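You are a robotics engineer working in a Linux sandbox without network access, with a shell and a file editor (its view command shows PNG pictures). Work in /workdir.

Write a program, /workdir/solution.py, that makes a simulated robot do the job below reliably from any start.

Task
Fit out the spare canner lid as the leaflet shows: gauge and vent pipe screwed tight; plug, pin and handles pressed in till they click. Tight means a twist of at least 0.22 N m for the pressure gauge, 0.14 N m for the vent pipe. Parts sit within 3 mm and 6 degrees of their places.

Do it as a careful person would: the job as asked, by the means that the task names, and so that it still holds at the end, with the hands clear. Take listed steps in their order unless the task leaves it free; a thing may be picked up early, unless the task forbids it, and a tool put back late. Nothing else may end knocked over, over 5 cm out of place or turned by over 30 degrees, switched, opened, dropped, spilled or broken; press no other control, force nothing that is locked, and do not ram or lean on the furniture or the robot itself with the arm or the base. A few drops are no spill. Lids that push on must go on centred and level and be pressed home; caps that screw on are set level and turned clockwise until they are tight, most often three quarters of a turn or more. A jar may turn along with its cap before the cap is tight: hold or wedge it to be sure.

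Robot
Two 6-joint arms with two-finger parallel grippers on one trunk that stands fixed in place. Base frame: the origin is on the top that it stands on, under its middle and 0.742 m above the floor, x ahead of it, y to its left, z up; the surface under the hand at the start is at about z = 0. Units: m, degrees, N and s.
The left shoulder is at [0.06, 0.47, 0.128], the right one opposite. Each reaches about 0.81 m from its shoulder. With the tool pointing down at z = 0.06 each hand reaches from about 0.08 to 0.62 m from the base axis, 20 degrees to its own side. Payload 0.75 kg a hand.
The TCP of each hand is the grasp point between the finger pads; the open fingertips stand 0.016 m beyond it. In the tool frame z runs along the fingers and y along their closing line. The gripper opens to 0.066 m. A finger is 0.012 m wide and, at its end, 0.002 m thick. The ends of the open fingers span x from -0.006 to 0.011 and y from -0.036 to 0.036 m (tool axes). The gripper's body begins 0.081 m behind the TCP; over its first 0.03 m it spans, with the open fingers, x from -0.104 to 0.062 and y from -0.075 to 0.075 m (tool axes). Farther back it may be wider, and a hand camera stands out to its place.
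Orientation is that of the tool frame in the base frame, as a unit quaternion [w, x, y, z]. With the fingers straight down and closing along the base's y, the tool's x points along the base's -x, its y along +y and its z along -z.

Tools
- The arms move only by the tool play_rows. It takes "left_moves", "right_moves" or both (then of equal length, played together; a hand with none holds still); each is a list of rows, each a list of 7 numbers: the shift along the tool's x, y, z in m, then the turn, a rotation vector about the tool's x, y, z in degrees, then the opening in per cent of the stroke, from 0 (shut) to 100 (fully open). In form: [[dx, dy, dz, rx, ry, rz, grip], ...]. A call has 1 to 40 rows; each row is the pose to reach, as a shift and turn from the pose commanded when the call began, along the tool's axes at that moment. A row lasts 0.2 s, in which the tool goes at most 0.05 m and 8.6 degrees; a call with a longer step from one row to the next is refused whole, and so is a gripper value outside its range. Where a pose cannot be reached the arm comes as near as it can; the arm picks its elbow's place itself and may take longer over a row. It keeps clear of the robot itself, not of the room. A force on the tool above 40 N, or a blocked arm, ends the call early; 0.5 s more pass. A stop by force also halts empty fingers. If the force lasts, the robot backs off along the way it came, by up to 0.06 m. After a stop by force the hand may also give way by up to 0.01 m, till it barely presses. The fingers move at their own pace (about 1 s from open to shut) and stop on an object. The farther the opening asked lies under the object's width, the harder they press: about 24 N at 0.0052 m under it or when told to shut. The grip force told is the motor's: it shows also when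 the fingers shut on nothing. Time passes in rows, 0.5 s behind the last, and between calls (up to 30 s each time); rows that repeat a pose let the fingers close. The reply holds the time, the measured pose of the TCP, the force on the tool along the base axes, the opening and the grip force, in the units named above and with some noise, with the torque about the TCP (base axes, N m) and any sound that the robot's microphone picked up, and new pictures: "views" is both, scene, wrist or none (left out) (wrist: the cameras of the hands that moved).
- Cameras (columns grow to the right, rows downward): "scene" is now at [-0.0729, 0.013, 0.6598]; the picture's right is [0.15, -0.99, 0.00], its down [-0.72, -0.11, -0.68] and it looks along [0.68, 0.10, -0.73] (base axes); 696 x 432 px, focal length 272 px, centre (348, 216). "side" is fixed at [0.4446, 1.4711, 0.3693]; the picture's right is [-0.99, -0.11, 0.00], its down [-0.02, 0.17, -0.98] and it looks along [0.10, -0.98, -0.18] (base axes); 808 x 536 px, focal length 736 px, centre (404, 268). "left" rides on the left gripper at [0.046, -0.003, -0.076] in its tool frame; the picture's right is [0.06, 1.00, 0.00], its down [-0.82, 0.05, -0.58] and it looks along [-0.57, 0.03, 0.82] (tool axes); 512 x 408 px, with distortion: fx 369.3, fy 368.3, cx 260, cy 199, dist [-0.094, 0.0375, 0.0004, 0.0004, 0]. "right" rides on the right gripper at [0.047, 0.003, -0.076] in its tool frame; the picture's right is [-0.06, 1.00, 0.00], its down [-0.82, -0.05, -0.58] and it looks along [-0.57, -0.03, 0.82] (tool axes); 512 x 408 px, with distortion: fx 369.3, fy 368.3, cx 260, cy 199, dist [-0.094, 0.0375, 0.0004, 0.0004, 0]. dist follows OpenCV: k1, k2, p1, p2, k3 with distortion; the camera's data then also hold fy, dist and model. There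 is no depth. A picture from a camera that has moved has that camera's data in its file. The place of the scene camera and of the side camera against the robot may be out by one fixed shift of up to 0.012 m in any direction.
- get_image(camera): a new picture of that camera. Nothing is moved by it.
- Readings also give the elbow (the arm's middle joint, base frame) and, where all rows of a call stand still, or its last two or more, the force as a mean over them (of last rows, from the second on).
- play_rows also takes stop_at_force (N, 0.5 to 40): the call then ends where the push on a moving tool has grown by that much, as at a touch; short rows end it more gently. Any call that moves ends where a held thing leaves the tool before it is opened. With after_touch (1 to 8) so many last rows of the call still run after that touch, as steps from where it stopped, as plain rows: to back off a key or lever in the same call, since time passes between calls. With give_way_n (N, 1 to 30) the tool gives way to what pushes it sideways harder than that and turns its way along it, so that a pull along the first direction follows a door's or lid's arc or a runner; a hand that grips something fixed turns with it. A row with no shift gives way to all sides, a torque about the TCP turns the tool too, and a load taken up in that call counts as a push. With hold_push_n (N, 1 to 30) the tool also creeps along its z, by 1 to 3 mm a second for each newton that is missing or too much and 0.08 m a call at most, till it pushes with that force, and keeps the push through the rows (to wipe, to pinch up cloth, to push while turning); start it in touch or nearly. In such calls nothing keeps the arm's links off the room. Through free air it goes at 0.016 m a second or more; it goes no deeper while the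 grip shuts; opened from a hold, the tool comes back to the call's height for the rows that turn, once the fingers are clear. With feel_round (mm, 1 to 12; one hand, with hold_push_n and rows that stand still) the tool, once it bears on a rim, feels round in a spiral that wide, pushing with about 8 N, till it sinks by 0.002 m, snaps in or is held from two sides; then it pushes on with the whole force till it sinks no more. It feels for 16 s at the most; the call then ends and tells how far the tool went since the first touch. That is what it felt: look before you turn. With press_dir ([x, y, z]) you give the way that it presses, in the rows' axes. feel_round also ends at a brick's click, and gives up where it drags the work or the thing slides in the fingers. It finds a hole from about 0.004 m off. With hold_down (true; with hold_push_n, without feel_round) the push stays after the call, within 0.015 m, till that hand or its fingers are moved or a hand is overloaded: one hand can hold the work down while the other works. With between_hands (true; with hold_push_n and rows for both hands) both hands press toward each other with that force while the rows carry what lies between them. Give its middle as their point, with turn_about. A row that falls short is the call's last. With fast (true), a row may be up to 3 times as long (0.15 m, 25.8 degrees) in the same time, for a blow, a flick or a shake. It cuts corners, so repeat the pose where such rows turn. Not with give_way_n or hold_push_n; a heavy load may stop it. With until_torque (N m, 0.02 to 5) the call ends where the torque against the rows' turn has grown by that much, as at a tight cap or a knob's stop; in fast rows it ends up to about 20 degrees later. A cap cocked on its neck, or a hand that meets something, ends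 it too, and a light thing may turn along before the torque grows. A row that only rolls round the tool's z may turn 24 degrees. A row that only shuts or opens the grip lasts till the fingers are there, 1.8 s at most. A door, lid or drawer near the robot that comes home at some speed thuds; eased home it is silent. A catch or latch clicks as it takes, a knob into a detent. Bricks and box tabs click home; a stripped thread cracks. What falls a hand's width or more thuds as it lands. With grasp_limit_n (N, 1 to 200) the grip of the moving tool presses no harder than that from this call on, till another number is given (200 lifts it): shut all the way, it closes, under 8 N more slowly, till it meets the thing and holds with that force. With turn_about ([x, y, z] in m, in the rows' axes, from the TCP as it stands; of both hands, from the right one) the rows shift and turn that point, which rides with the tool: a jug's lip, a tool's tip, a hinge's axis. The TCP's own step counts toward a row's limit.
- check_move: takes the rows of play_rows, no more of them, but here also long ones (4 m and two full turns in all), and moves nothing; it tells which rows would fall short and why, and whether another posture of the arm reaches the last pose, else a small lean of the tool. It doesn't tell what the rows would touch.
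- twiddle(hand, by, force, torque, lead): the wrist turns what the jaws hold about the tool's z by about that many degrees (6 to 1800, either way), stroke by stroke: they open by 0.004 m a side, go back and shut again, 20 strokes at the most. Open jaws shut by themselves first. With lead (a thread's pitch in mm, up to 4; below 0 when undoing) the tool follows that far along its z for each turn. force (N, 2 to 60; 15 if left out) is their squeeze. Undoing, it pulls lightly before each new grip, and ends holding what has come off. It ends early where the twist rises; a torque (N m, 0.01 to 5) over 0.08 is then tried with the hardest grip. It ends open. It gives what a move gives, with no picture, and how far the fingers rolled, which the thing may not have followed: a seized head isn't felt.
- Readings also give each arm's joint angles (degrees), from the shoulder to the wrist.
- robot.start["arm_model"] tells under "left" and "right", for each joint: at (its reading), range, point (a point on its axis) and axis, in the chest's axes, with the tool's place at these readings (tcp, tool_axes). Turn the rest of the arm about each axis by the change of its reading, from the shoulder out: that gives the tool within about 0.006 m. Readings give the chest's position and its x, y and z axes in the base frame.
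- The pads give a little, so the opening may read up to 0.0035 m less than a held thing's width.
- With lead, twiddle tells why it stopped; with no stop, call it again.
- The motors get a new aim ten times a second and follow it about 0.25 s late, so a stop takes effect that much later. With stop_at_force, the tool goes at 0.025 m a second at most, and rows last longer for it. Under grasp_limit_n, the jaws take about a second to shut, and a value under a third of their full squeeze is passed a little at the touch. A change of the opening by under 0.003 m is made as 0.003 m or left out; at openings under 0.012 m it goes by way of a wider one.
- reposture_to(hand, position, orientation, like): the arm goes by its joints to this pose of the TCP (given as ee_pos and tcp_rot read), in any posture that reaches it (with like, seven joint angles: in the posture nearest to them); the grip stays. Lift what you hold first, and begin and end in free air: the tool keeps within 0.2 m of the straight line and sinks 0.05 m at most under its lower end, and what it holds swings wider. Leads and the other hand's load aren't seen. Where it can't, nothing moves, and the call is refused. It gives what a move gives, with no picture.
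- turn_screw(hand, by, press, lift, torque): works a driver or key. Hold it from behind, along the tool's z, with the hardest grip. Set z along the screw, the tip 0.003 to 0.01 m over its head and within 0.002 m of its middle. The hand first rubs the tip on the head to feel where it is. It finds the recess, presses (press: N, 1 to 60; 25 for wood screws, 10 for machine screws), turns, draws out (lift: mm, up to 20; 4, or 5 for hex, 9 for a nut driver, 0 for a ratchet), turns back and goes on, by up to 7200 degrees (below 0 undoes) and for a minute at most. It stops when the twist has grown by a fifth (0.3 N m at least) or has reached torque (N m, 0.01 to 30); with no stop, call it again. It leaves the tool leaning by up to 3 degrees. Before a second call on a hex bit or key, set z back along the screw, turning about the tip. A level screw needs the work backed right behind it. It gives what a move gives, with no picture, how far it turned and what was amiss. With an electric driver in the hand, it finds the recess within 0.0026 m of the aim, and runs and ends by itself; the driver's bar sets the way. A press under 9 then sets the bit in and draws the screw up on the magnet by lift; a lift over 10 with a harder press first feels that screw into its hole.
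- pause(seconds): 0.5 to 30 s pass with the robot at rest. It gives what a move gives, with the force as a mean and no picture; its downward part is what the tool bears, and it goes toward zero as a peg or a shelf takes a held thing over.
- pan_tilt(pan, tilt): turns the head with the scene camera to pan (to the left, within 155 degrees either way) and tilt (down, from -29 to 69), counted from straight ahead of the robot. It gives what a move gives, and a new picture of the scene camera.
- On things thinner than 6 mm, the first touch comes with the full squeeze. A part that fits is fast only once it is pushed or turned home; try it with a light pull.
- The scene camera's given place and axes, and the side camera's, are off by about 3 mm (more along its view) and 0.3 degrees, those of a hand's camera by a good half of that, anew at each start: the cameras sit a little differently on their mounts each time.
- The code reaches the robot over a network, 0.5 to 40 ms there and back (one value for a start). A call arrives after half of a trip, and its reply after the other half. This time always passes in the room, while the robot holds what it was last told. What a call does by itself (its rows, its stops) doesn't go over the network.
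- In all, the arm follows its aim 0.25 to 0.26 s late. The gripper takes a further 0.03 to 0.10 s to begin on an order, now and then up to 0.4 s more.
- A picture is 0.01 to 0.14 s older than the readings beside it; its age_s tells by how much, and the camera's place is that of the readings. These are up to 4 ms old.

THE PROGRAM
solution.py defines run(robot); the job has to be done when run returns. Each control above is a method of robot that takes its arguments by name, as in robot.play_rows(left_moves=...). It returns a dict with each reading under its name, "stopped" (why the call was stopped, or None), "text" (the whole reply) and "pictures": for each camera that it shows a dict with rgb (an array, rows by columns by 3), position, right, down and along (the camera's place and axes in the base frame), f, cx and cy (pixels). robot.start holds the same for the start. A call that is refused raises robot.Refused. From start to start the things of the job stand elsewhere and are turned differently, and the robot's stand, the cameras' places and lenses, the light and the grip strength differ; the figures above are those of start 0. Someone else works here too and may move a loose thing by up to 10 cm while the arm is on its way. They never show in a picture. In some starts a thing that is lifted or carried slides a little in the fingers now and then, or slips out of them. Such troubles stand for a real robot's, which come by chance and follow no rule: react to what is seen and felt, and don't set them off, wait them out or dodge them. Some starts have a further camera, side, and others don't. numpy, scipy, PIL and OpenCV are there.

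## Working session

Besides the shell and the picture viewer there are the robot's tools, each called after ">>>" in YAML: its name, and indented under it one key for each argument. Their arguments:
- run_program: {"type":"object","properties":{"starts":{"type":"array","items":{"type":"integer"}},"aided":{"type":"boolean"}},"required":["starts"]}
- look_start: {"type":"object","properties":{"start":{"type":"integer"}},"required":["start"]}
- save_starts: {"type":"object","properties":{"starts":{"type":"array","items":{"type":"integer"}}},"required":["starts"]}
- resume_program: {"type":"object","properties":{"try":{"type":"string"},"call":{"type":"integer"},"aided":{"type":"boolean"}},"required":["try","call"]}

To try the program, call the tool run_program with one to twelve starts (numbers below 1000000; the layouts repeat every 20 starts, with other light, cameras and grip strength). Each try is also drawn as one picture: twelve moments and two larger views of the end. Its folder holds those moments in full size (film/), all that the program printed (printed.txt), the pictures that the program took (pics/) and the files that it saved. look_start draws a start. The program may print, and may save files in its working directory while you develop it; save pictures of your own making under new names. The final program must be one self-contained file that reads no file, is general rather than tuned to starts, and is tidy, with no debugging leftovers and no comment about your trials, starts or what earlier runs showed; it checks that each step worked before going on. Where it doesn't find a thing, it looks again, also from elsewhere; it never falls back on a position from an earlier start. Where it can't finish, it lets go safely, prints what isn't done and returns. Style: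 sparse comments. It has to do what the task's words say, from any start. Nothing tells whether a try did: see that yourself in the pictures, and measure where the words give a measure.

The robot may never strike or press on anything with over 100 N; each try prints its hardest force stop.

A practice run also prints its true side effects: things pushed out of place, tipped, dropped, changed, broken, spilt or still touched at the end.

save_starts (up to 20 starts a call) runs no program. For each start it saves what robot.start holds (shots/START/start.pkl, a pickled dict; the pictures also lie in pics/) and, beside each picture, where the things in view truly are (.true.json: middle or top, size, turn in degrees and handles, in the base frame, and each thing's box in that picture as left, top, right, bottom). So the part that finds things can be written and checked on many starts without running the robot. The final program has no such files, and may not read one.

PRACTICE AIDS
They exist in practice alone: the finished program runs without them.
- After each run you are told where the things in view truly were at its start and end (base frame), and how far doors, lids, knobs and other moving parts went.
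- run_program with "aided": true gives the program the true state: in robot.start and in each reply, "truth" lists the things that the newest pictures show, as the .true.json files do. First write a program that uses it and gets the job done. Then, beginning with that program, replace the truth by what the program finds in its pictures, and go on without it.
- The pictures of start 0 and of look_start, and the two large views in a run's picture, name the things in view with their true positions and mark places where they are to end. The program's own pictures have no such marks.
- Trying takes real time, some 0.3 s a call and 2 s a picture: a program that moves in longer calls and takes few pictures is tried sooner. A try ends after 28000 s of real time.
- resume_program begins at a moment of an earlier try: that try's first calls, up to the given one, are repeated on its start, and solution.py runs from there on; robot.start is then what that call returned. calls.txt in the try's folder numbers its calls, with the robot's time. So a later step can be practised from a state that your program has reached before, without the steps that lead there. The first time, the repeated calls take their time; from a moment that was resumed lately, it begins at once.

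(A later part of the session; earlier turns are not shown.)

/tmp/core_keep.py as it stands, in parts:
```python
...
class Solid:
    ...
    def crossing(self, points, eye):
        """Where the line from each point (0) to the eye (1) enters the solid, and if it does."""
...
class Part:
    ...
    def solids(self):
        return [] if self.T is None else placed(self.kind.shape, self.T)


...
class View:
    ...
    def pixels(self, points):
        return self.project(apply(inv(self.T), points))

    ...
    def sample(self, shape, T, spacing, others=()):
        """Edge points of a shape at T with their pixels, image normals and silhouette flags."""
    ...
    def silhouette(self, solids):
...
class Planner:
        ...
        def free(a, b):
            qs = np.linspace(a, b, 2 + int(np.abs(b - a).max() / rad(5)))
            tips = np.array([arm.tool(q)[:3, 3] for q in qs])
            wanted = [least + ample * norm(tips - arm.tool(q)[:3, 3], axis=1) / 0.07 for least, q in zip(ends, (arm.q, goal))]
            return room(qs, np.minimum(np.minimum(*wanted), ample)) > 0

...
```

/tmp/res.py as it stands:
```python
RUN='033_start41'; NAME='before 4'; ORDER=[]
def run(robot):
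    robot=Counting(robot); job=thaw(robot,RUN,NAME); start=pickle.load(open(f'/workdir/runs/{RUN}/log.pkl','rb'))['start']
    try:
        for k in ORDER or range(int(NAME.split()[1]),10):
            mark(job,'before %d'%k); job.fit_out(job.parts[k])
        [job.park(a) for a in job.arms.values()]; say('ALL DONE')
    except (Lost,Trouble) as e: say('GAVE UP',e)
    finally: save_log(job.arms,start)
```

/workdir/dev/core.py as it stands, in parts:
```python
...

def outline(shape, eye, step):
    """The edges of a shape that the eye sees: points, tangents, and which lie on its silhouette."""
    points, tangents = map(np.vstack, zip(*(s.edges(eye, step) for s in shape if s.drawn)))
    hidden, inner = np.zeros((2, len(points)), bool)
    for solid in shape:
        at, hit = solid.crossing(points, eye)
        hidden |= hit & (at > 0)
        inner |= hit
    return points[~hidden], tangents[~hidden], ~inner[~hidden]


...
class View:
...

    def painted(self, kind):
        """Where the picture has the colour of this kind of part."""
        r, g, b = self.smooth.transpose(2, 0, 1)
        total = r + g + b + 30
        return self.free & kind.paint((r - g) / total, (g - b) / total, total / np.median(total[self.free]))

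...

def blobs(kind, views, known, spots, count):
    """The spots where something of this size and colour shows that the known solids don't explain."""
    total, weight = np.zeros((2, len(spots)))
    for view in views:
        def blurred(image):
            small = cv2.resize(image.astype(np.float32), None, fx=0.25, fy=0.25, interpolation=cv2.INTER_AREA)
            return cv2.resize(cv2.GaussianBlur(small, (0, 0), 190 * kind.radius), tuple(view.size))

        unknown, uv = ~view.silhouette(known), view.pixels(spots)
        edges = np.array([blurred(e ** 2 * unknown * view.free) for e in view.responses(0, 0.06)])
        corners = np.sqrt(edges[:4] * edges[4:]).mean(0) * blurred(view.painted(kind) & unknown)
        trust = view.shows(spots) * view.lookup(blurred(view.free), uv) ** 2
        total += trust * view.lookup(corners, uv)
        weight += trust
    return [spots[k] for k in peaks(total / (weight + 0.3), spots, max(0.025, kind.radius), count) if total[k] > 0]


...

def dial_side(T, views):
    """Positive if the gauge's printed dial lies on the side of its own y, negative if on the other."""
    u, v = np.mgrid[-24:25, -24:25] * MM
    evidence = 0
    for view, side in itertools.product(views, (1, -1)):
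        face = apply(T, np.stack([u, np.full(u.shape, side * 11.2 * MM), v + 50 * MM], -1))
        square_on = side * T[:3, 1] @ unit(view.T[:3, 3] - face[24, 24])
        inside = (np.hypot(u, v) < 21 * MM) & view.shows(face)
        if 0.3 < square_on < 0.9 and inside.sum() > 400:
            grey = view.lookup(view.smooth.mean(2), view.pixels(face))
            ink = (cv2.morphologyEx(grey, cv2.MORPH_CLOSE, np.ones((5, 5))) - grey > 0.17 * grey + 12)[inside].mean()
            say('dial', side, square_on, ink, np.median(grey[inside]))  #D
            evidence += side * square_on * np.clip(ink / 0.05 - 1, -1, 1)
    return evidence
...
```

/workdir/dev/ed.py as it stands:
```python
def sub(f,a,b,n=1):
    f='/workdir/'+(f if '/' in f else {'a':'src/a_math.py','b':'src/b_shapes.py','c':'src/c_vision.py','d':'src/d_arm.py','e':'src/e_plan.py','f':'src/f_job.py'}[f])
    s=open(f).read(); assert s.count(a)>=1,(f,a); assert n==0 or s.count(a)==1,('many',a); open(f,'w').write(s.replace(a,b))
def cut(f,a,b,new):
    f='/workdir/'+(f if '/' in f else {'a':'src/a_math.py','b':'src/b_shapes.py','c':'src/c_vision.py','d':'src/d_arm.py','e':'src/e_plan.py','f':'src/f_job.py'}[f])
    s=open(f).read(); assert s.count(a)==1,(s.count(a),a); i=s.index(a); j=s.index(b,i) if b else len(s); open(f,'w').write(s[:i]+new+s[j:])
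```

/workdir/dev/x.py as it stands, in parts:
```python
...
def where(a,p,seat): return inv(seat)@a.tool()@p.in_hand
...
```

```bash
cd /workdir; cat dev/logger.py dev/res.py dev/w.py dev/pr.py; grep -n "MARK\|TROUBLE\|GAVE\|sight ring\|examine ring" runs/043_start118/log.txt | cut -c1-220 | head -80
```

```text
import pickle,time as _time
LOG=[]; CALLS=[0]; TRUTH={}; T0=_time.time()
np.set_printoptions(suppress=True,linewidth=250,precision=3)
def note(tag,**kw): LOG.append(dict(tag=tag,call=CALLS[0],**kw))
def note_view(tag,v,**kw):
    a=v.arm; p=a.reply['pictures'][a.side]
    note(tag,side=a.side,q=v.q,gap=v.gap,pic=p,truth=a.reply.get('truth'),errors=a.errors.copy(),t=a.reply['time_s'],**kw)
def fmt(x):
    if isinstance(x,np.ndarray) and x.shape==(4,4): return '['+' '.join('%.1f'%v for v in untwist(x)*[1e3,1e3,1e3,57.3,57.3,57.3])+']'
    if isinstance(x,np.ndarray): return '('+' '.join('%.2f'%v for v in x.ravel())+')'
    if isinstance(x,float): return '%.2f'%x
    return str(x)
_OUT=[]
def say(*a):
    line=' '.join(['%d|%.0f|%.0f'%(CALLS[0],_time.time()-T0,TRUTH.get('t',0)),*map(fmt,a)])
    if __name__=='core': print(line)
    else:
        if not _OUT: _OUT.append(open('log.txt','w'))
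        print(line,file=_OUT[0],flush=True)
        if a[0] in('TROUBLE','GAVE UP','ALL DONE','NOT DONE'): print(line[:90])
NAMES={'washer':'gauge washer','gauge':'pressure gauge','vent pipe':'vent pipe','weight':'regulator weight','ring':'weight ring','plug':'safety plug','pin':'lock pin','handle':'lid handle'}
def truth_of(arm,part,T):
    c=apply(T,part.kind.middle); ts=[t for t in arm.reply.get('truth') or [] if t['name']==NAMES[part.kind.name]]
    if not ts or 'lid' not in TRUTH: return ''
    t=min(ts,key=lambda t:norm(t['centre']-TRUTH['lid']-c)); return 'true-est %s tilt %s/%.1f yaw %s'%(fmt((t['centre']-TRUTH['lid']-c)*1e3),t['tilt'],angle(T[:3,2],Z),t['yaw'])
def lid_truth(arm):
    return ' '.join('true (%.0f %.0f) %.0f'%(*(np.array(t['centre'])-TRUTH['lid'])[:2]*1e3,t['yaw']+90) for t in arm.reply.get('truth') or [] if t['name']=='spare canner lid' and 'lid' in TRUTH)
LIMIT=3000
class Counting:
    def __init__(s,r): s.r=r; s.start=r.start; s.Refused=r.Refused
    def __getattr__(s,n):
        f=getattr(s.r,n)
        def g(*a,**k):
            CALLS[0]+=1; r=f(*a,**k)
            if isinstance(r,dict):
                TRUTH['t']=r.get('time_s',TRUTH.get('t',0))
                if r.get('time_s',0)>TRUTH.get('until',LIMIT) and not TRUTH.get('late'): TRUTH['late']=1; raise Lost('dev time limit')
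                if r.get('stopped'): say('  STOPPED',r['stopped'])
                for key in r:
                    if 'sound' in key or 'heard' in key: say('  SOUND',key,r[key])
            return r
        return g
def freeze(job):
    return dict(arms={s:{k:(v if k!='reply' else {a:b for a,b in v.items() if a!='pictures'}) for k,v in a.__dict__.items() if k not in('robot','sight')} for s,a in job.arms.items()},
      parts=[{k:v for k,v in p.__dict__.items() if k not in('kind','views','grasp')} for p in job.parts],truth=dict(TRUTH),call=CALLS[0],
      job={k:v for k,v in job.__dict__.items() if isinstance(v,np.ndarray)},leaflet=job.leaflet[0].T@inv(behind_leaflet(6,8)[0].T) if job.leaflet[0].half[1]<.25 else None)
MARKS={}
def mark(job,name): MARKS[name]=pickle.loads(pickle.dumps(freeze(job))); say('MARK',name)
def thaw(robot,run,name):
    d=pickle.load(open(f'/workdir/runs/{run}/log.pkl','rb')); m=d['marks'][name]; now=robot.start; robot.start=d['start']; job=Job(robot)
    for s,a in job.arms.items(): a.sight=View(a,d['start']['pictures'][s]); a.__dict__.update(m['arms'][s])
    for p,v in zip(job.parts,m['parts']): p.__dict__.update(v)
    job.__dict__.update(m.get('job',{})); TRUTH.update(m['truth']); CALLS[0]=m['call']
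    if m.get('leaflet') is not None: job.leaflet=placed(behind_leaflet(6,8),m['leaflet'])
    return job
def save_log(arms,start):
    pickle.dump(dict(log=LOG,start=start,errors={s:a.errors for s,a in arms.items()},marks=MARKS,trace=TRACE),open('log.pkl','wb'))
def seed_truth(job,robot):
    tr={}
    for t in robot.start['truth']: tr.setdefault(t['name'],[]).append(np.array(t['centre']))
    TRUTH['lid']=lid=tr['spare canner lid'][0]*[1,1,0]
    for p in job.parts:
        cs=tr.get(NAMES[p.kind.name],[])
        if p.kind is HANDLE: cs[:]=sorted(cs,key=lambda c:c[1]*(1 if p.side=='right' else -1))
        if cs: p.centre=cs.pop(0)-lid; p.T=shift(p.centre-p.kind.middle)
TRACE=[]
_play=Arm.play
def _traced(self,aims,**o):
    a0=self.aim.copy()
    try: return _play(self,aims,**o)
    finally: TRACE.append(dict(call=CALLS[0],side=self.side,a0=a0,a1=np.array(aims[-1]),q=self.q.copy(),F=self.force.copy(),M=self.torque,gap=self.gap,t=self.reply['time_s'],o=list(o),wind=self.wind.copy(),tool=self.tool(),n=len(aims)))
Arm.play=_traced
def seed_lid(robot):
    for t in robot.start.get('truth') or []:
        if t['name']=='spare canner lid': TRUTH['lid']=np.array(t['centre'])*[1,1,0]
def run(robot):
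    robot=Counting(robot); job=thaw(robot,RUN,NAME); start=pickle.load(open(f'/workdir/runs/{RUN}/log.pkl','rb'))['start']
    try: steps(job,ORDER or range(int(NAME.split()[1]),11))
    finally: save_log(job.arms,start)
import sys; sys.path.insert(0,'/workdir/dev')
from off import *
run=sys.argv[1]; lo,hi=int(sys.argv[2]),int(sys.argv[3]); sc=float(sys.argv[4]); cols=int(sys.argv[5]); h=int(sys.argv[6]) if len(sys.argv)>6 else 0
d,arms=load(run)
K={k.name:k for k in (WASHER,RING,VENT,WEIGHT,PLUG,PIN,HANDLE,GAUGE)}
ims=[]
for k,e in enumerate(d['log']):
    if 'pic' in e and lo<=e['call']<=hi:
        arms[e['side']].adopt(e['errors']); v=view(e,arms); items=[(HOLDERS,np.eye(4))]; crop=None
        if 'T' in e and 'kind' in e:
            items+=[(K[e['kind']].shape,e['T'])]
            if h: crop=(v.pixels(apply(e['T'],K[e['kind']].middle)),h)
        elif 'point' in e and h: crop=(v.pixels(e['point']),h)
        elif h: crop=((256,204),h)
        ims.append(label(overlay(v,items,sc,crop,sp=6),'%d c%d %s %s %.1f'%(k,e['call'],e['tag'],e['side'],e['gap']*1e3)))
sheet(ims,cols)
import sys,glob,re
for pat in sys.argv[1:]:
  for f in sorted(glob.glob(f'/workdir/runs/{pat}*/log.txt')):
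    k=None; out={6:'',7:'',8:'',9:''}; last=None; snap=False
    for l in open(f):
        w=l.replace('[',' ').replace(']',' ').split()
        if 'MARK' in l: k=int(w[-1])
        if k in out:
            if w[1]=='push': last='%s(%s,%s)'%(w[2],w[3],w[4])
            elif 'SOUND' in l and 'snap' in l: snap=True
            if w[1]=='push' and snap: out[k]+=' '+last+'!'; snap=False; last=None
            if 'does not click' in l: out[k]+=' '+last+'X'
    print(f.split('/')[3][9:].ljust(4),'|'.join(out[k].ljust(16) for k in out))
2:35|134|115 MARK before 0
41:127|440|302 MARK before 1
63:434|816|445 TROUBLE gauge it is sliding out of the fingers
102:541|1141|673 MARK before 2
103:553|1192|710 sight ring (0.75) (25.20 235.59 22.51)
104:553|1203|710 sight ring (0.75) (25.60 320.99 22.48)
147:683|1717|992 MARK before 3
169:736|1838|1088 MARK before 4
170:742|1874|1106 examine ring 3 (0.75) (25.06 235.02 23.92) true-est (-0.06 -0.02 0.08) tilt 0/0.1 yaw -90.0
177:757|1913|1140 TROUBLE ring stopped in row 13 (left hand): the held thing left the tool; the commanded pose is now the measured one
178:777|1983|1208 sight ring (0.78) (24.85 320.47 22.52)
179:777|2011|1208 sight ring (0.69 0.50 0.48) (-92.43 355.67 37.64)
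181:784|2065|1246 examine ring 3 (0.35) (-82.25 357.90 26.31) true-est (107.25 -37.90 -2.31) tilt 0/82.5 yaw -90.0
182:790|2099|1271 examine ring 3 (0.28) (-0.53 72.47 73.12) true-est (-1.47 61.53 -33.12) tilt 23/1.8 yaw -93.0
183:801|2135|1303 examine ring 3 (0.39) (-83.91 357.07 21.99) true-est (108.91 -37.07 2.01) tilt 0/74.7 yaw -90.0
184:820|2196|1368 sight ring (0.78) (24.85 320.20 24.09)
185:820|2219|1368 sight ring (0.73 0.72 0.67) (-43.98 374.31 22.38)
187:828|2271|1402 examine ring 3 (0.35) (-49.64 373.30 20.19) true-est (74.64 -53.30 3.81) tilt 0/89.4 yaw -90.0
188:834|2306|1425 examine ring 3 (0.29) (28.06 230.57 18.38) true-est (-3.06 89.43 5.62) tilt 0/65.9 yaw -90.0
189:856|2391|1494 sight ring (0.62 0.56 0.54) (-6.98 64.66 87.30)
193:863|2463|1538 examine ring 3 (0.34) (0.39 71.65 69.13) true-est (-2.39 62.35 -29.13) tilt 23/27.5 yaw -93.0
194:870|2500|1567 examine ring 3 (0.42) (-38.71 -244.68 15.58) true-est (36.71 378.68 24.42) tilt 23/53.9 yaw -93.0
195:876|2533|1592 examine ring 3 (0.46) (-79.52 -235.63 15.24) true-est (77.52 369.63 24.76) tilt 23/52.7 yaw -93.0
196:915|2635|1720 sight ring (0.70 0.65 0.63) (24.85 320.26 23.23)
197:915|2647|1720 sight ring (0.65 0.63 0.60) (380.08 -21.92 23.89)
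199:919|2682|1757 examine ring 1 (0.80) (367.38 -2.01 23.91) true-est (-369.38 136.01 16.09) tilt 23/54.6 yaw -93.0
202:920|2690|1765 TROUBLE ring no way to grasp it
203:944|2761|1837 sight ring (0.57 0.56 0.46) (204.10 -15.68 27.37)
207:950|2816|1874 examine ring 3 (0.24) (222.78 -4.84 18.68) true-est (-224.78 138.84 21.32) tilt 23/57.4 yaw -93.0
208:956|2849|1896 examine ring 3 (0.43) (-83.54 -238.79 18.84) true-est (81.54 372.79 21.16) tilt 23/81.3 yaw -93.0
209:962|2880|1920 examine ring 3 (0.40) (-35.38 -236.50 12.68) true-est (33.38 370.50 27.32) tilt 23/36.3 yaw -93.0
210:984|2953|1993 sight ring (0.82 0.54 0.52) (16.54 241.19 18.96)
214:991|2996|2033 examine ring 3 (0.39) (25.87 222.87 17.58) true-est (-27.87 -88.87 22.42) tilt 23/54.6 yaw -93.0
215:997|3021|2059 examine ring 3 (0.21) (217.05 -3.08 26.05) true-est (-219.05 137.08 13.95) tilt 23/84.2 yaw -93.0
216:1003|3045|2081 examine ring 3 (0.38) (0.02 68.64 73.62) true-est (-2.02 65.36 -33.62) tilt 23/87.5 yaw -93.0
217:1024|3109|2157 sight ring (0.74) (25.11 320.25 23.98)
218:1024|3121|2157 sight ring (0.62 0.61 0.61) (-43.03 375.57 17.13)
220:1028|3149|2185 TROUBLE ring the arm fell short
221:1037|3168|2198 examine ring 3 (0.37) (-44.72 375.26 23.60) true-est (69.72 -55.26 0.40) tilt 0/84.3 yaw -90.0
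222:1047|3196|2222 examine ring 3 (0.34) (-84.29 357.98 23.17) true-est (109.29 -37.98 0.83) tilt 0/75.4 yaw -90.0
223:1065|3248|2292 sight ring (0.77) (24.92 320.41 22.70)
224:1065|3260|2292 sight ring (0.70 0.54 0.52) (-88.67 356.67 33.52)
226:1072|3294|2325 examine ring 3 (0.34) (-79.73 359.18 28.01) true-est (104.73 -39.18 -4.01) tilt 0/82.8 yaw -90.0
227:1078|3318|2349 examine ring 3 (0.36) (0.84 69.91 73.39) true-est (-2.84 64.09 -33.39) tilt 23/87.1 yaw -93.0
228:1084|3341|2374 examine ring 3 (0.46) (57.12 3.35 40.19) true-est (-59.12 130.65 -0.19) tilt 23/70.8 yaw -93.0
229:1085|3352|2390 GAVE UP 4 dev time limit
230:1088|3359|2401 MARK before 6
263:1181|3568|2593 MARK before 7
285:1354|3696|2696 MARK before 8
320:1458|3950|2860 TROUBLE handle it does not click
345:1513|4064|2955 MARK before 9
```

```bash
cd /workdir/dev; python3 w.py 043_start118 758 777 0.8 4; sed -n 170,180p ../runs/043_start118/log.txt | cut -c1-200
```

```text
742|1874|1106 examine ring 3 (0.75) (25.06 235.02 23.92) true-est (-0.06 -0.02 0.08) tilt 0/0.1 yaw -90.0
742|1879|1106 plan ring 0.47 (0, 0, 6, 0) direct
745|1892|1122 pre 0.72 302 0.72 [-0.1 -0.8 0.4 -2.4 -0.7 0.0] [-0.0 -0.4 0.1 -0.6 -0.1 0.0]
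752|1899|1131 at [-0.5 -0.0 -0.4 -0.2 0.2 -0.1]
753|1902|1132 grip [0.4 -0.1 -0.5 -0.2 0.4 0.1] 43.80 45.00 32.90
756|1907|1136 held 0.73 377 [1.0 -0.0 0.4 -0.1 0.6 0.0] 43.80 true-est (-0.04 -0.34 -0.84) tilt 0/1.0 yaw -90.0
757|1913|1140   STOPPED stopped in row 13 (left hand): the held thing left the tool; the commanded pose is now the measured one
757|1913|1140 TROUBLE ring stopped in row 13 (left hand): the held thing left the tool; the commanded pose is now the measured one
777|1983|1208 sight ring (0.78) (24.85 320.47 22.52)
777|2011|1208 sight ring (0.69 0.50 0.48) (-92.43 355.67 37.64)
777|2026|1208 sight handle (0.80) (-68.09 378.11 17.30)
```

View /workdir/view/a.png

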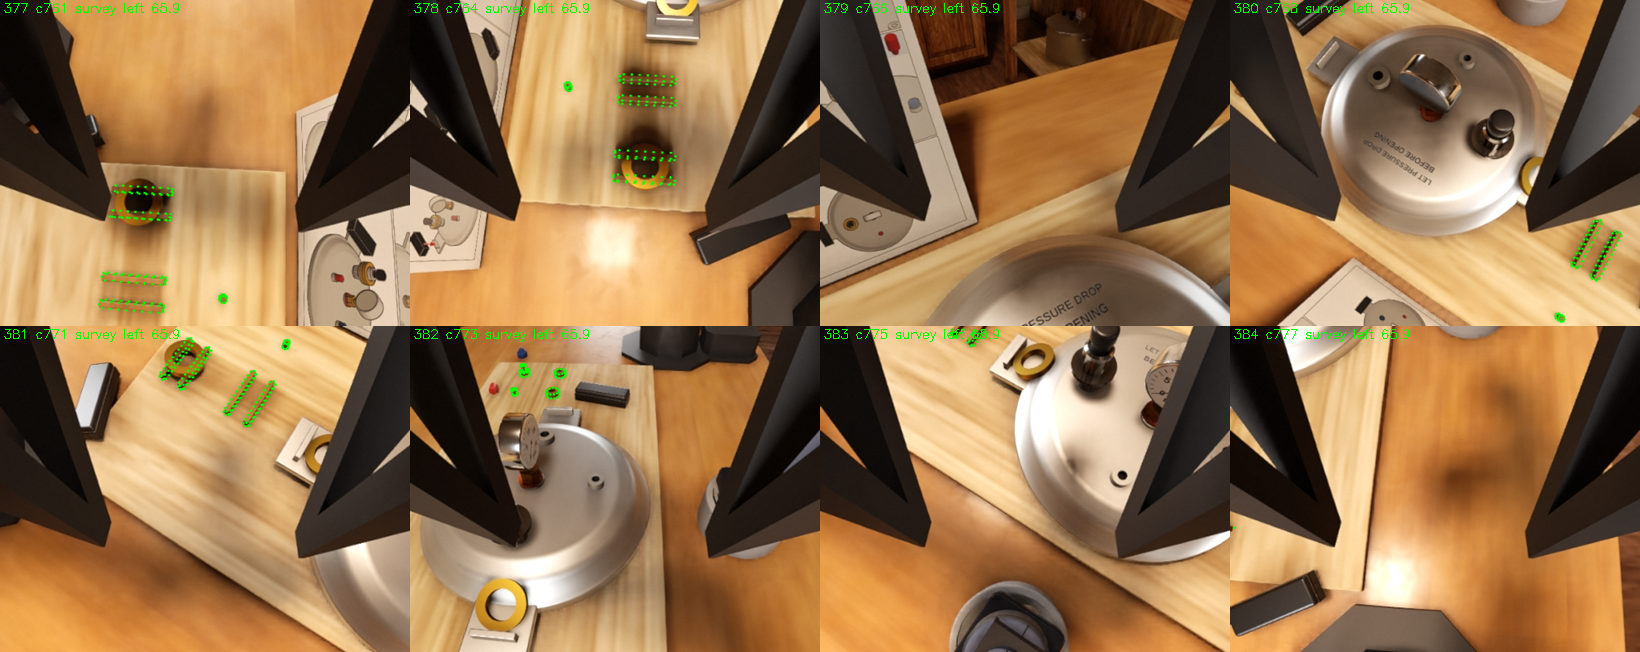

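```bash
cd /workdir; for f in runs/04[13]_*/log.txt; do echo "$(echo $f | cut -d/ -f2): $(grep TROUBLE $f | cut -d' ' -f3- | cut -c1-38 | tr '\n' ';')"; done; grep -A14 "left the tool" runs/04[13]_*/log.txt | grep "TROUBLE\|examine" | cut -c6-170
```

```text
041_start81: 
041_start82: gauge it is sliding out of the fingers;
041_start85: 
041_start86: 
041_start87: gauge it has moved;gauge it has moved;
041_start89: pin the arm fell short;pin the arm fell short;pin the arm fell short;pin the arm fell short;pin the arm fell short;pin the arm fell short;pin the arm fell short;pin the arm fell short;pin the arm fell short;pin the arm fell short;pin the arm fell short;pin the arm fell short;pin the arm fell short;pin the arm fell short;pin the arm fell short;pin the arm fell short;
041_start90: gauge it slipped;vent pipe missed;ring stopped in row 4 (left hand): the;pin it does not click;
041_start91: 
041_start92: gauge something is in the way;
041_start94: weight stopped in row 6 (left hand): t;
041_start96: vent pipe missed;
041_start97: ring stopped in row 6 (left hand): the;handle it has moved;
043_start100: gauge it has moved;gauge stopped in row 17 (right hand): ;
043_start103: 
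043_start104: pin it does not click;pin it does not click;pin it does not click;pin it does not click;handle it has moved;handle it has moved;
043_start108: 
043_start109: washer it does not go on;vent pipe stopped in row 1 (left hand);
043_start110: vent pipe the fingers slid off;pin it does not click;handle it has moved;
043_start113: vent pipe the fingers slid off;
043_start115: handle it is sliding out of the finger;handle it has moved;
043_start116: gauge it has moved;
043_start117: handle it has moved;
043_start118: gauge it is sliding out of the fingers;ring stopped in row 13 (left hand): th;ring no way to grasp it;ring the arm fell short;handle it does not click;
043_start119: 
041_start90/log.txt-487|1524|1001 TROUBLE vent pipe missed
041_start90/log.txt-496|1544|1017 examine vent pipe 3 (0.10 0.57) (6.42 52.68 75.15) true-est (0.58 0.32 -0.15) tilt 0/1.0 yaw 60.0
041_start90/log.txt:582|1761|1201 TROUBLE ring stopped in row 4 (left hand): the held thing left the tool; the commanded pose is now the measured one
041_start90/log.txt-592|1790|1231 examine ring 3 (0.72) (25.95 234.78 23.97) true-est (0.05 0.22 0.03) tilt 0/0.1 yaw -90.0
041_start94/log.txt:653|1520|1074 TROUBLE weight stopped in row 6 (left hand): the held thing left the tool; the commanded pose is now the measured one
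041_start94/log.txt-662|1538|1092 examine weight 3 (0.70) (128.13 434.43 14.07) true-est (-0.13 -0.43 0.93) tilt 101/101.5 yaw -97.0
041_start96/log.txt-579|1278|799 TROUBLE vent pipe missed
041_start96/log.txt-588|1302|819 examine vent pipe 3 (0.12 0.71) (3.45 55.69 75.45) true-est (0.55 0.31 -0.45) tilt 0/0.5 yaw -2.0
041_start97/log.txt:527|1503|1034 TROUBLE ring stopped in row 6 (left hand): the held thing left the tool; the commanded pose is now the measured one
041_start97/log.txt-556|1584|1116 examine ring 3 (0.75) (26.38 231.18 25.10) true-est (-0.38 -0.18 -1.10) tilt 0/0.2 yaw -90.0
043_start100/log.txt:452|1157|579 TROUBLE gauge stopped in row 17 (right hand): the held thing left the tool; the commanded pose is now the measured one
043_start100/log.txt-483|1367|689 examine gauge 3 (0.80) (35.34 -202.61 30.58) true-est (-0.34 0.61 0.42) tilt 89/89.7 yaw -88.0
043_start109/log.txt:783|1747|1005 TROUBLE vent pipe stopped in row 1 (left hand): the held thing left the tool; the commanded pose is now the measured one
043_start109/log.txt-792|1774|1029 examine vent pipe 3 (0.39) (64.20 368.33 24.46) true-est (-7.20 -3.33 -9.46) tilt 84/34.1 yaw 139.0
043_start109/log.txt-817|1927|1131 examine vent pipe 3 (0.64) (57.46 365.17 15.49) true-est (-0.46 -0.17 -0.49) tilt 84/85.6 yaw 139.0
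043_start110/log.txt-402|1475|865 TROUBLE vent pipe the fingers slid off
043_start110/log.txt-411|1501|885 examine vent pipe 3 (0.30 0.61) (0.81 68.59 76.51) true-est (0.19 0.41 -1.51) tilt 0/3.3 yaw 60.0
043_start110/log.txt-433|1543|932 examine vent pipe 3 (0.66) (1.27 68.64 75.95) true-est (-0.27 0.36 -0.95) tilt 0/0.2 yaw 60.0
043_start113/log.txt-639|2236|1276 TROUBLE vent pipe the fingers slid off
043_start113/log.txt-648|2270|1295 examine vent pipe 3 (0.26 0.68) (-0.05 64.27 76.36) true-est (0.05 -0.27 -1.36) tilt 0/0.1 yaw -140.0
043_start118/log.txt:757|1913|1140 TROUBLE ring stopped in row 13 (left hand): the held thing left the tool; the commanded pose is now the measured one
043_start118/log.txt-784|2065|1246 examine ring 3 (0.35) (-82.25 357.90 26.31) true-est (107.25 -37.90 -2.31) tilt 0/82.5 yaw -90.0
043_start118/log.txt-790|2099|1271 examine ring 3 (0.28) (-0.53 72.47 73.12) true-est (-1.47 61.53 -33.12) tilt 23/1.8 yaw -93.0
043_start118/log.txt-801|2135|1303 examine ring 3 (0.39) (-83.91 357.07 21.99) true-est (108.91 -37.07 2.01) tilt 0/74.7 yaw -90.0
043_start118/log.txt-828|2271|1402 examine ring 3 (0.35) (-49.64 373.30 20.19) true-est (74.64 -53.30 3.81) tilt 0/89.4 yaw -90.0
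043_start118/log.txt-834|2306|1425 examine ring 3 (0.29) (28.06 230.57 18.38) true-est (-3.06 89.43 5.62) tilt 0/65.9 yaw -90.0
```

```bash
cd /workdir; cat dev/col.py; PYTHONPATH=dev python3 - <<'E'
from ed import *
sub('b','''def outline(shape, eye, step):''','''def lifted(points, shape):
    """The points, each raised onto the top of whatever part of the shape lies over it."""
    rise = [np.where(hit, at, 0) for at, hit in (solid.crossing(points, 100 * Z) for solid in shape)]
    return points + np.outer(100 * np.max(rise, 0, initial=0), Z)


def outline(shape, eye, step):''')
sub('c','''    def painted(self, kind):''','''    def lines(self, solids):
        """Where the picture should show the edges of these solids."""
        mask = np.zeros(self.free.shape, np.uint8)
        _, uv, _, _, seen = self.sample(solids, np.eye(4), 2)
        for u, v in np.rint(uv[seen]).astype(int).tolist():
            cv2.circle(mask, (u, v), 4, 1, -1)
        return mask > 0

    def painted(self, kind):''')
sub('c','''



def blobs(kind, views, known, spots, count):
    """The spots where something of this size and colour shows that the known solids don't explain."""
    total, weight = np.zeros((2, len(spots)))
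    for view in views:''','''

def blobs(kind, views, masks, spots, count):
    """The spots where something of this size and colour shows outside the masks."""
    total, weight = np.zeros((2, len(spots)))
    for view, mask in zip(views, masks):''')
sub('c','unknown, uv = ~view.silhouette(known), view.pixels(spots)','unknown, uv = ~mask, view.pixels(spots)')
sub('c','''



def dial_side''','''

def dial_side''')
E
cd dev; python3 col.py 2>&1 | tail -40
```

```text
from off import *
rows=[]
for f in sorted(glob.glob('/workdir/runs/04[13]*/log.pkl')):
    d,arms=load(f.split('/')[3]); log=d['log']; out=[]; bg=[]
    for i,e in enumerate(log):
        if e['tag']=='fit' and e['kind']=='ring' and abs(e['T'][2,2])>.9:
            for w in [x for x in log[max(0,i-12):i] if x['tag']=='round'][-3:]:
                arms[w['side']].adopt(w['errors']); v=view(w,arms); a=np.linspace(0,6.28,40)
                for R,z,o in ((.0183,.007,out),(.045,-.008,bg)):
                    P=apply(e['T'],np.c_[R*np.cos(a),R*np.sin(a),np.full(40,z)]); s=v.shows(P)
                    if s.sum()<20 or o is bg and e['T'][2,3]>.05: continue
                    r,g,b=v.smooth.transpose(2,0,1); t=r+g+b+30; F=np.array([(r-g)/t,(g-b)/t,t/np.median(t[v.free])]); o.append(np.median(v.lookup(F,v.pixels(P[s])),1).tolist()+[np.median(F[1][v.free])])
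    out=np.array(out); bg=np.array(bg)
    print(f.split('/')[3][4:],len(out),'red %.2f..%.2f yel %.2f %.2f %.2f light %.2f..%.2f rel %.2f'%(out[:,0].min(),out[:,0].max(),*np.percentile(out[:,1],[0,25,100]),out[:,2].min(),out[:,2].max(),np.percentile(out[:,1]-out[:,3],10)),'| board red %.2f yel %.2f..%.2f'%(np.median(bg[:,0]),bg[:,1].min(),bg[:,1].max())); del d,log
start81 12 red 0.05..0.23 yel 0.14 0.22 0.26 light 0.39..1.40 rel 0.12 | board red 0.09 yel 0.11..0.12
start82 12 red 0.00..0.25 yel 0.06 0.20 0.25 light 0.35..1.51 rel 0.00 | board red 0.11 yel 0.12..0.13
start85 12 red 0.15..0.23 yel 0.19 0.21 0.26 light 0.29..0.57 rel 0.13 | board red 0.07 yel 0.09..0.11
start86 12 red 0.08..0.25 yel 0.20 0.22 0.26 light 0.28..0.63 rel 0.11 | board red 0.09 yel 0.10..0.12
start87 12 red -0.00..0.23 yel 0.04 0.23 0.26 light 0.31..1.48 rel 0.13 | board red 0.08 yel 0.10..0.11
start89 12 red 0.02..0.20 yel 0.05 0.23 0.26 light 0.40..1.46 rel 0.13 | board red 0.07 yel 0.09..0.10
start90 15 red 0.04..0.23 yel 0.11 0.23 0.27 light 0.42..1.41 rel 0.13 | board red 0.08 yel 0.10..0.11
start91 12 red 0.04..0.21 yel 0.11 0.23 0.26 light 0.39..1.38 rel 0.15 | board red 0.07 yel 0.10..0.11
start92 12 red 0.00..0.23 yel 0.03 0.22 0.27 light 0.34..1.34 rel 0.15 | board red 0.04 yel 0.08..0.09
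start94 12 red 0.07..0.25 yel 0.17 0.21 0.27 light 0.30..1.27 rel 0.11 | board red 0.09 yel 0.10..0.11
start96 12 red 0.00..0.24 yel 0.04 0.18 0.25 light 0.33..1.32 rel 0.01 | board red 0.05 yel 0.08..0.10
start97 15 red 0.01..0.25 yel 0.05 0.23 0.26 light 0.36..1.53 rel 0.02 | board red 0.10 yel 0.10..0.12
start100 12 red -0.00..0.24 yel 0.02 0.20 0.26 light 0.24..1.62 rel 0.10 | board red 0.09 yel 0.10..0.13
start103 15 red 0.07..0.23 yel 0.07 0.20 0.26 light 0.36..1.08 rel 0.09 | board red 0.10 yel 0.09..0.11
start104 12 red 0.01..0.27 yel 0.11 0.16 0.25 light 0.26..1.21 rel 0.08 | board red 0.05 yel 0.07..0.09
start108 12 red 0.00..0.26 yel 0.04 0.21 0.25 light 0.33..1.58 rel 0.13 | board red 0.08 yel 0.09..0.10
start109 12 red 0.02..0.25 yel 0.05 0.20 0.25 light 0.32..1.54 rel 0.05 | board red 0.11 yel 0.10..0.12
start110 12 red 0.02..0.23 yel 0.05 0.22 0.26 light 0.35..1.55 rel 0.11 | board red 0.09 yel 0.10..0.12
start113 12 red 0.00..0.23 yel 0.00 0.22 0.26 light 0.28..1.41 rel 0.14 | board red 0.08 yel 0.09..0.11
start115 12 red 0.09..0.27 yel 0.20 0.22 0.26 light 0.25..0.86 rel 0.11 | board red 0.10 yel 0.11..0.12
start116 12 red 0.01..0.25 yel 0.05 0.18 0.25 light 0.32..1.47 rel 0.07 | board red 0.08 yel 0.09..0.11
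start117 12 red 0.00..0.25 yel 0.03 0.21 0.26 light 0.30..1.66 rel 0.11 | board red 0.09 yel 0.09..0.11
start118 6 red 0.08..0.25 yel 0.06 0.07 0.25 light 0.29..0.99 rel -0.01 | board red 0.09 yel 0.10..0.11
start119 12 red 0.10..0.24 yel 0.20 0.21 0.26 light 0.28..0.78 rel 0.13 | board red 0.08 yel 0.09..0.10
```

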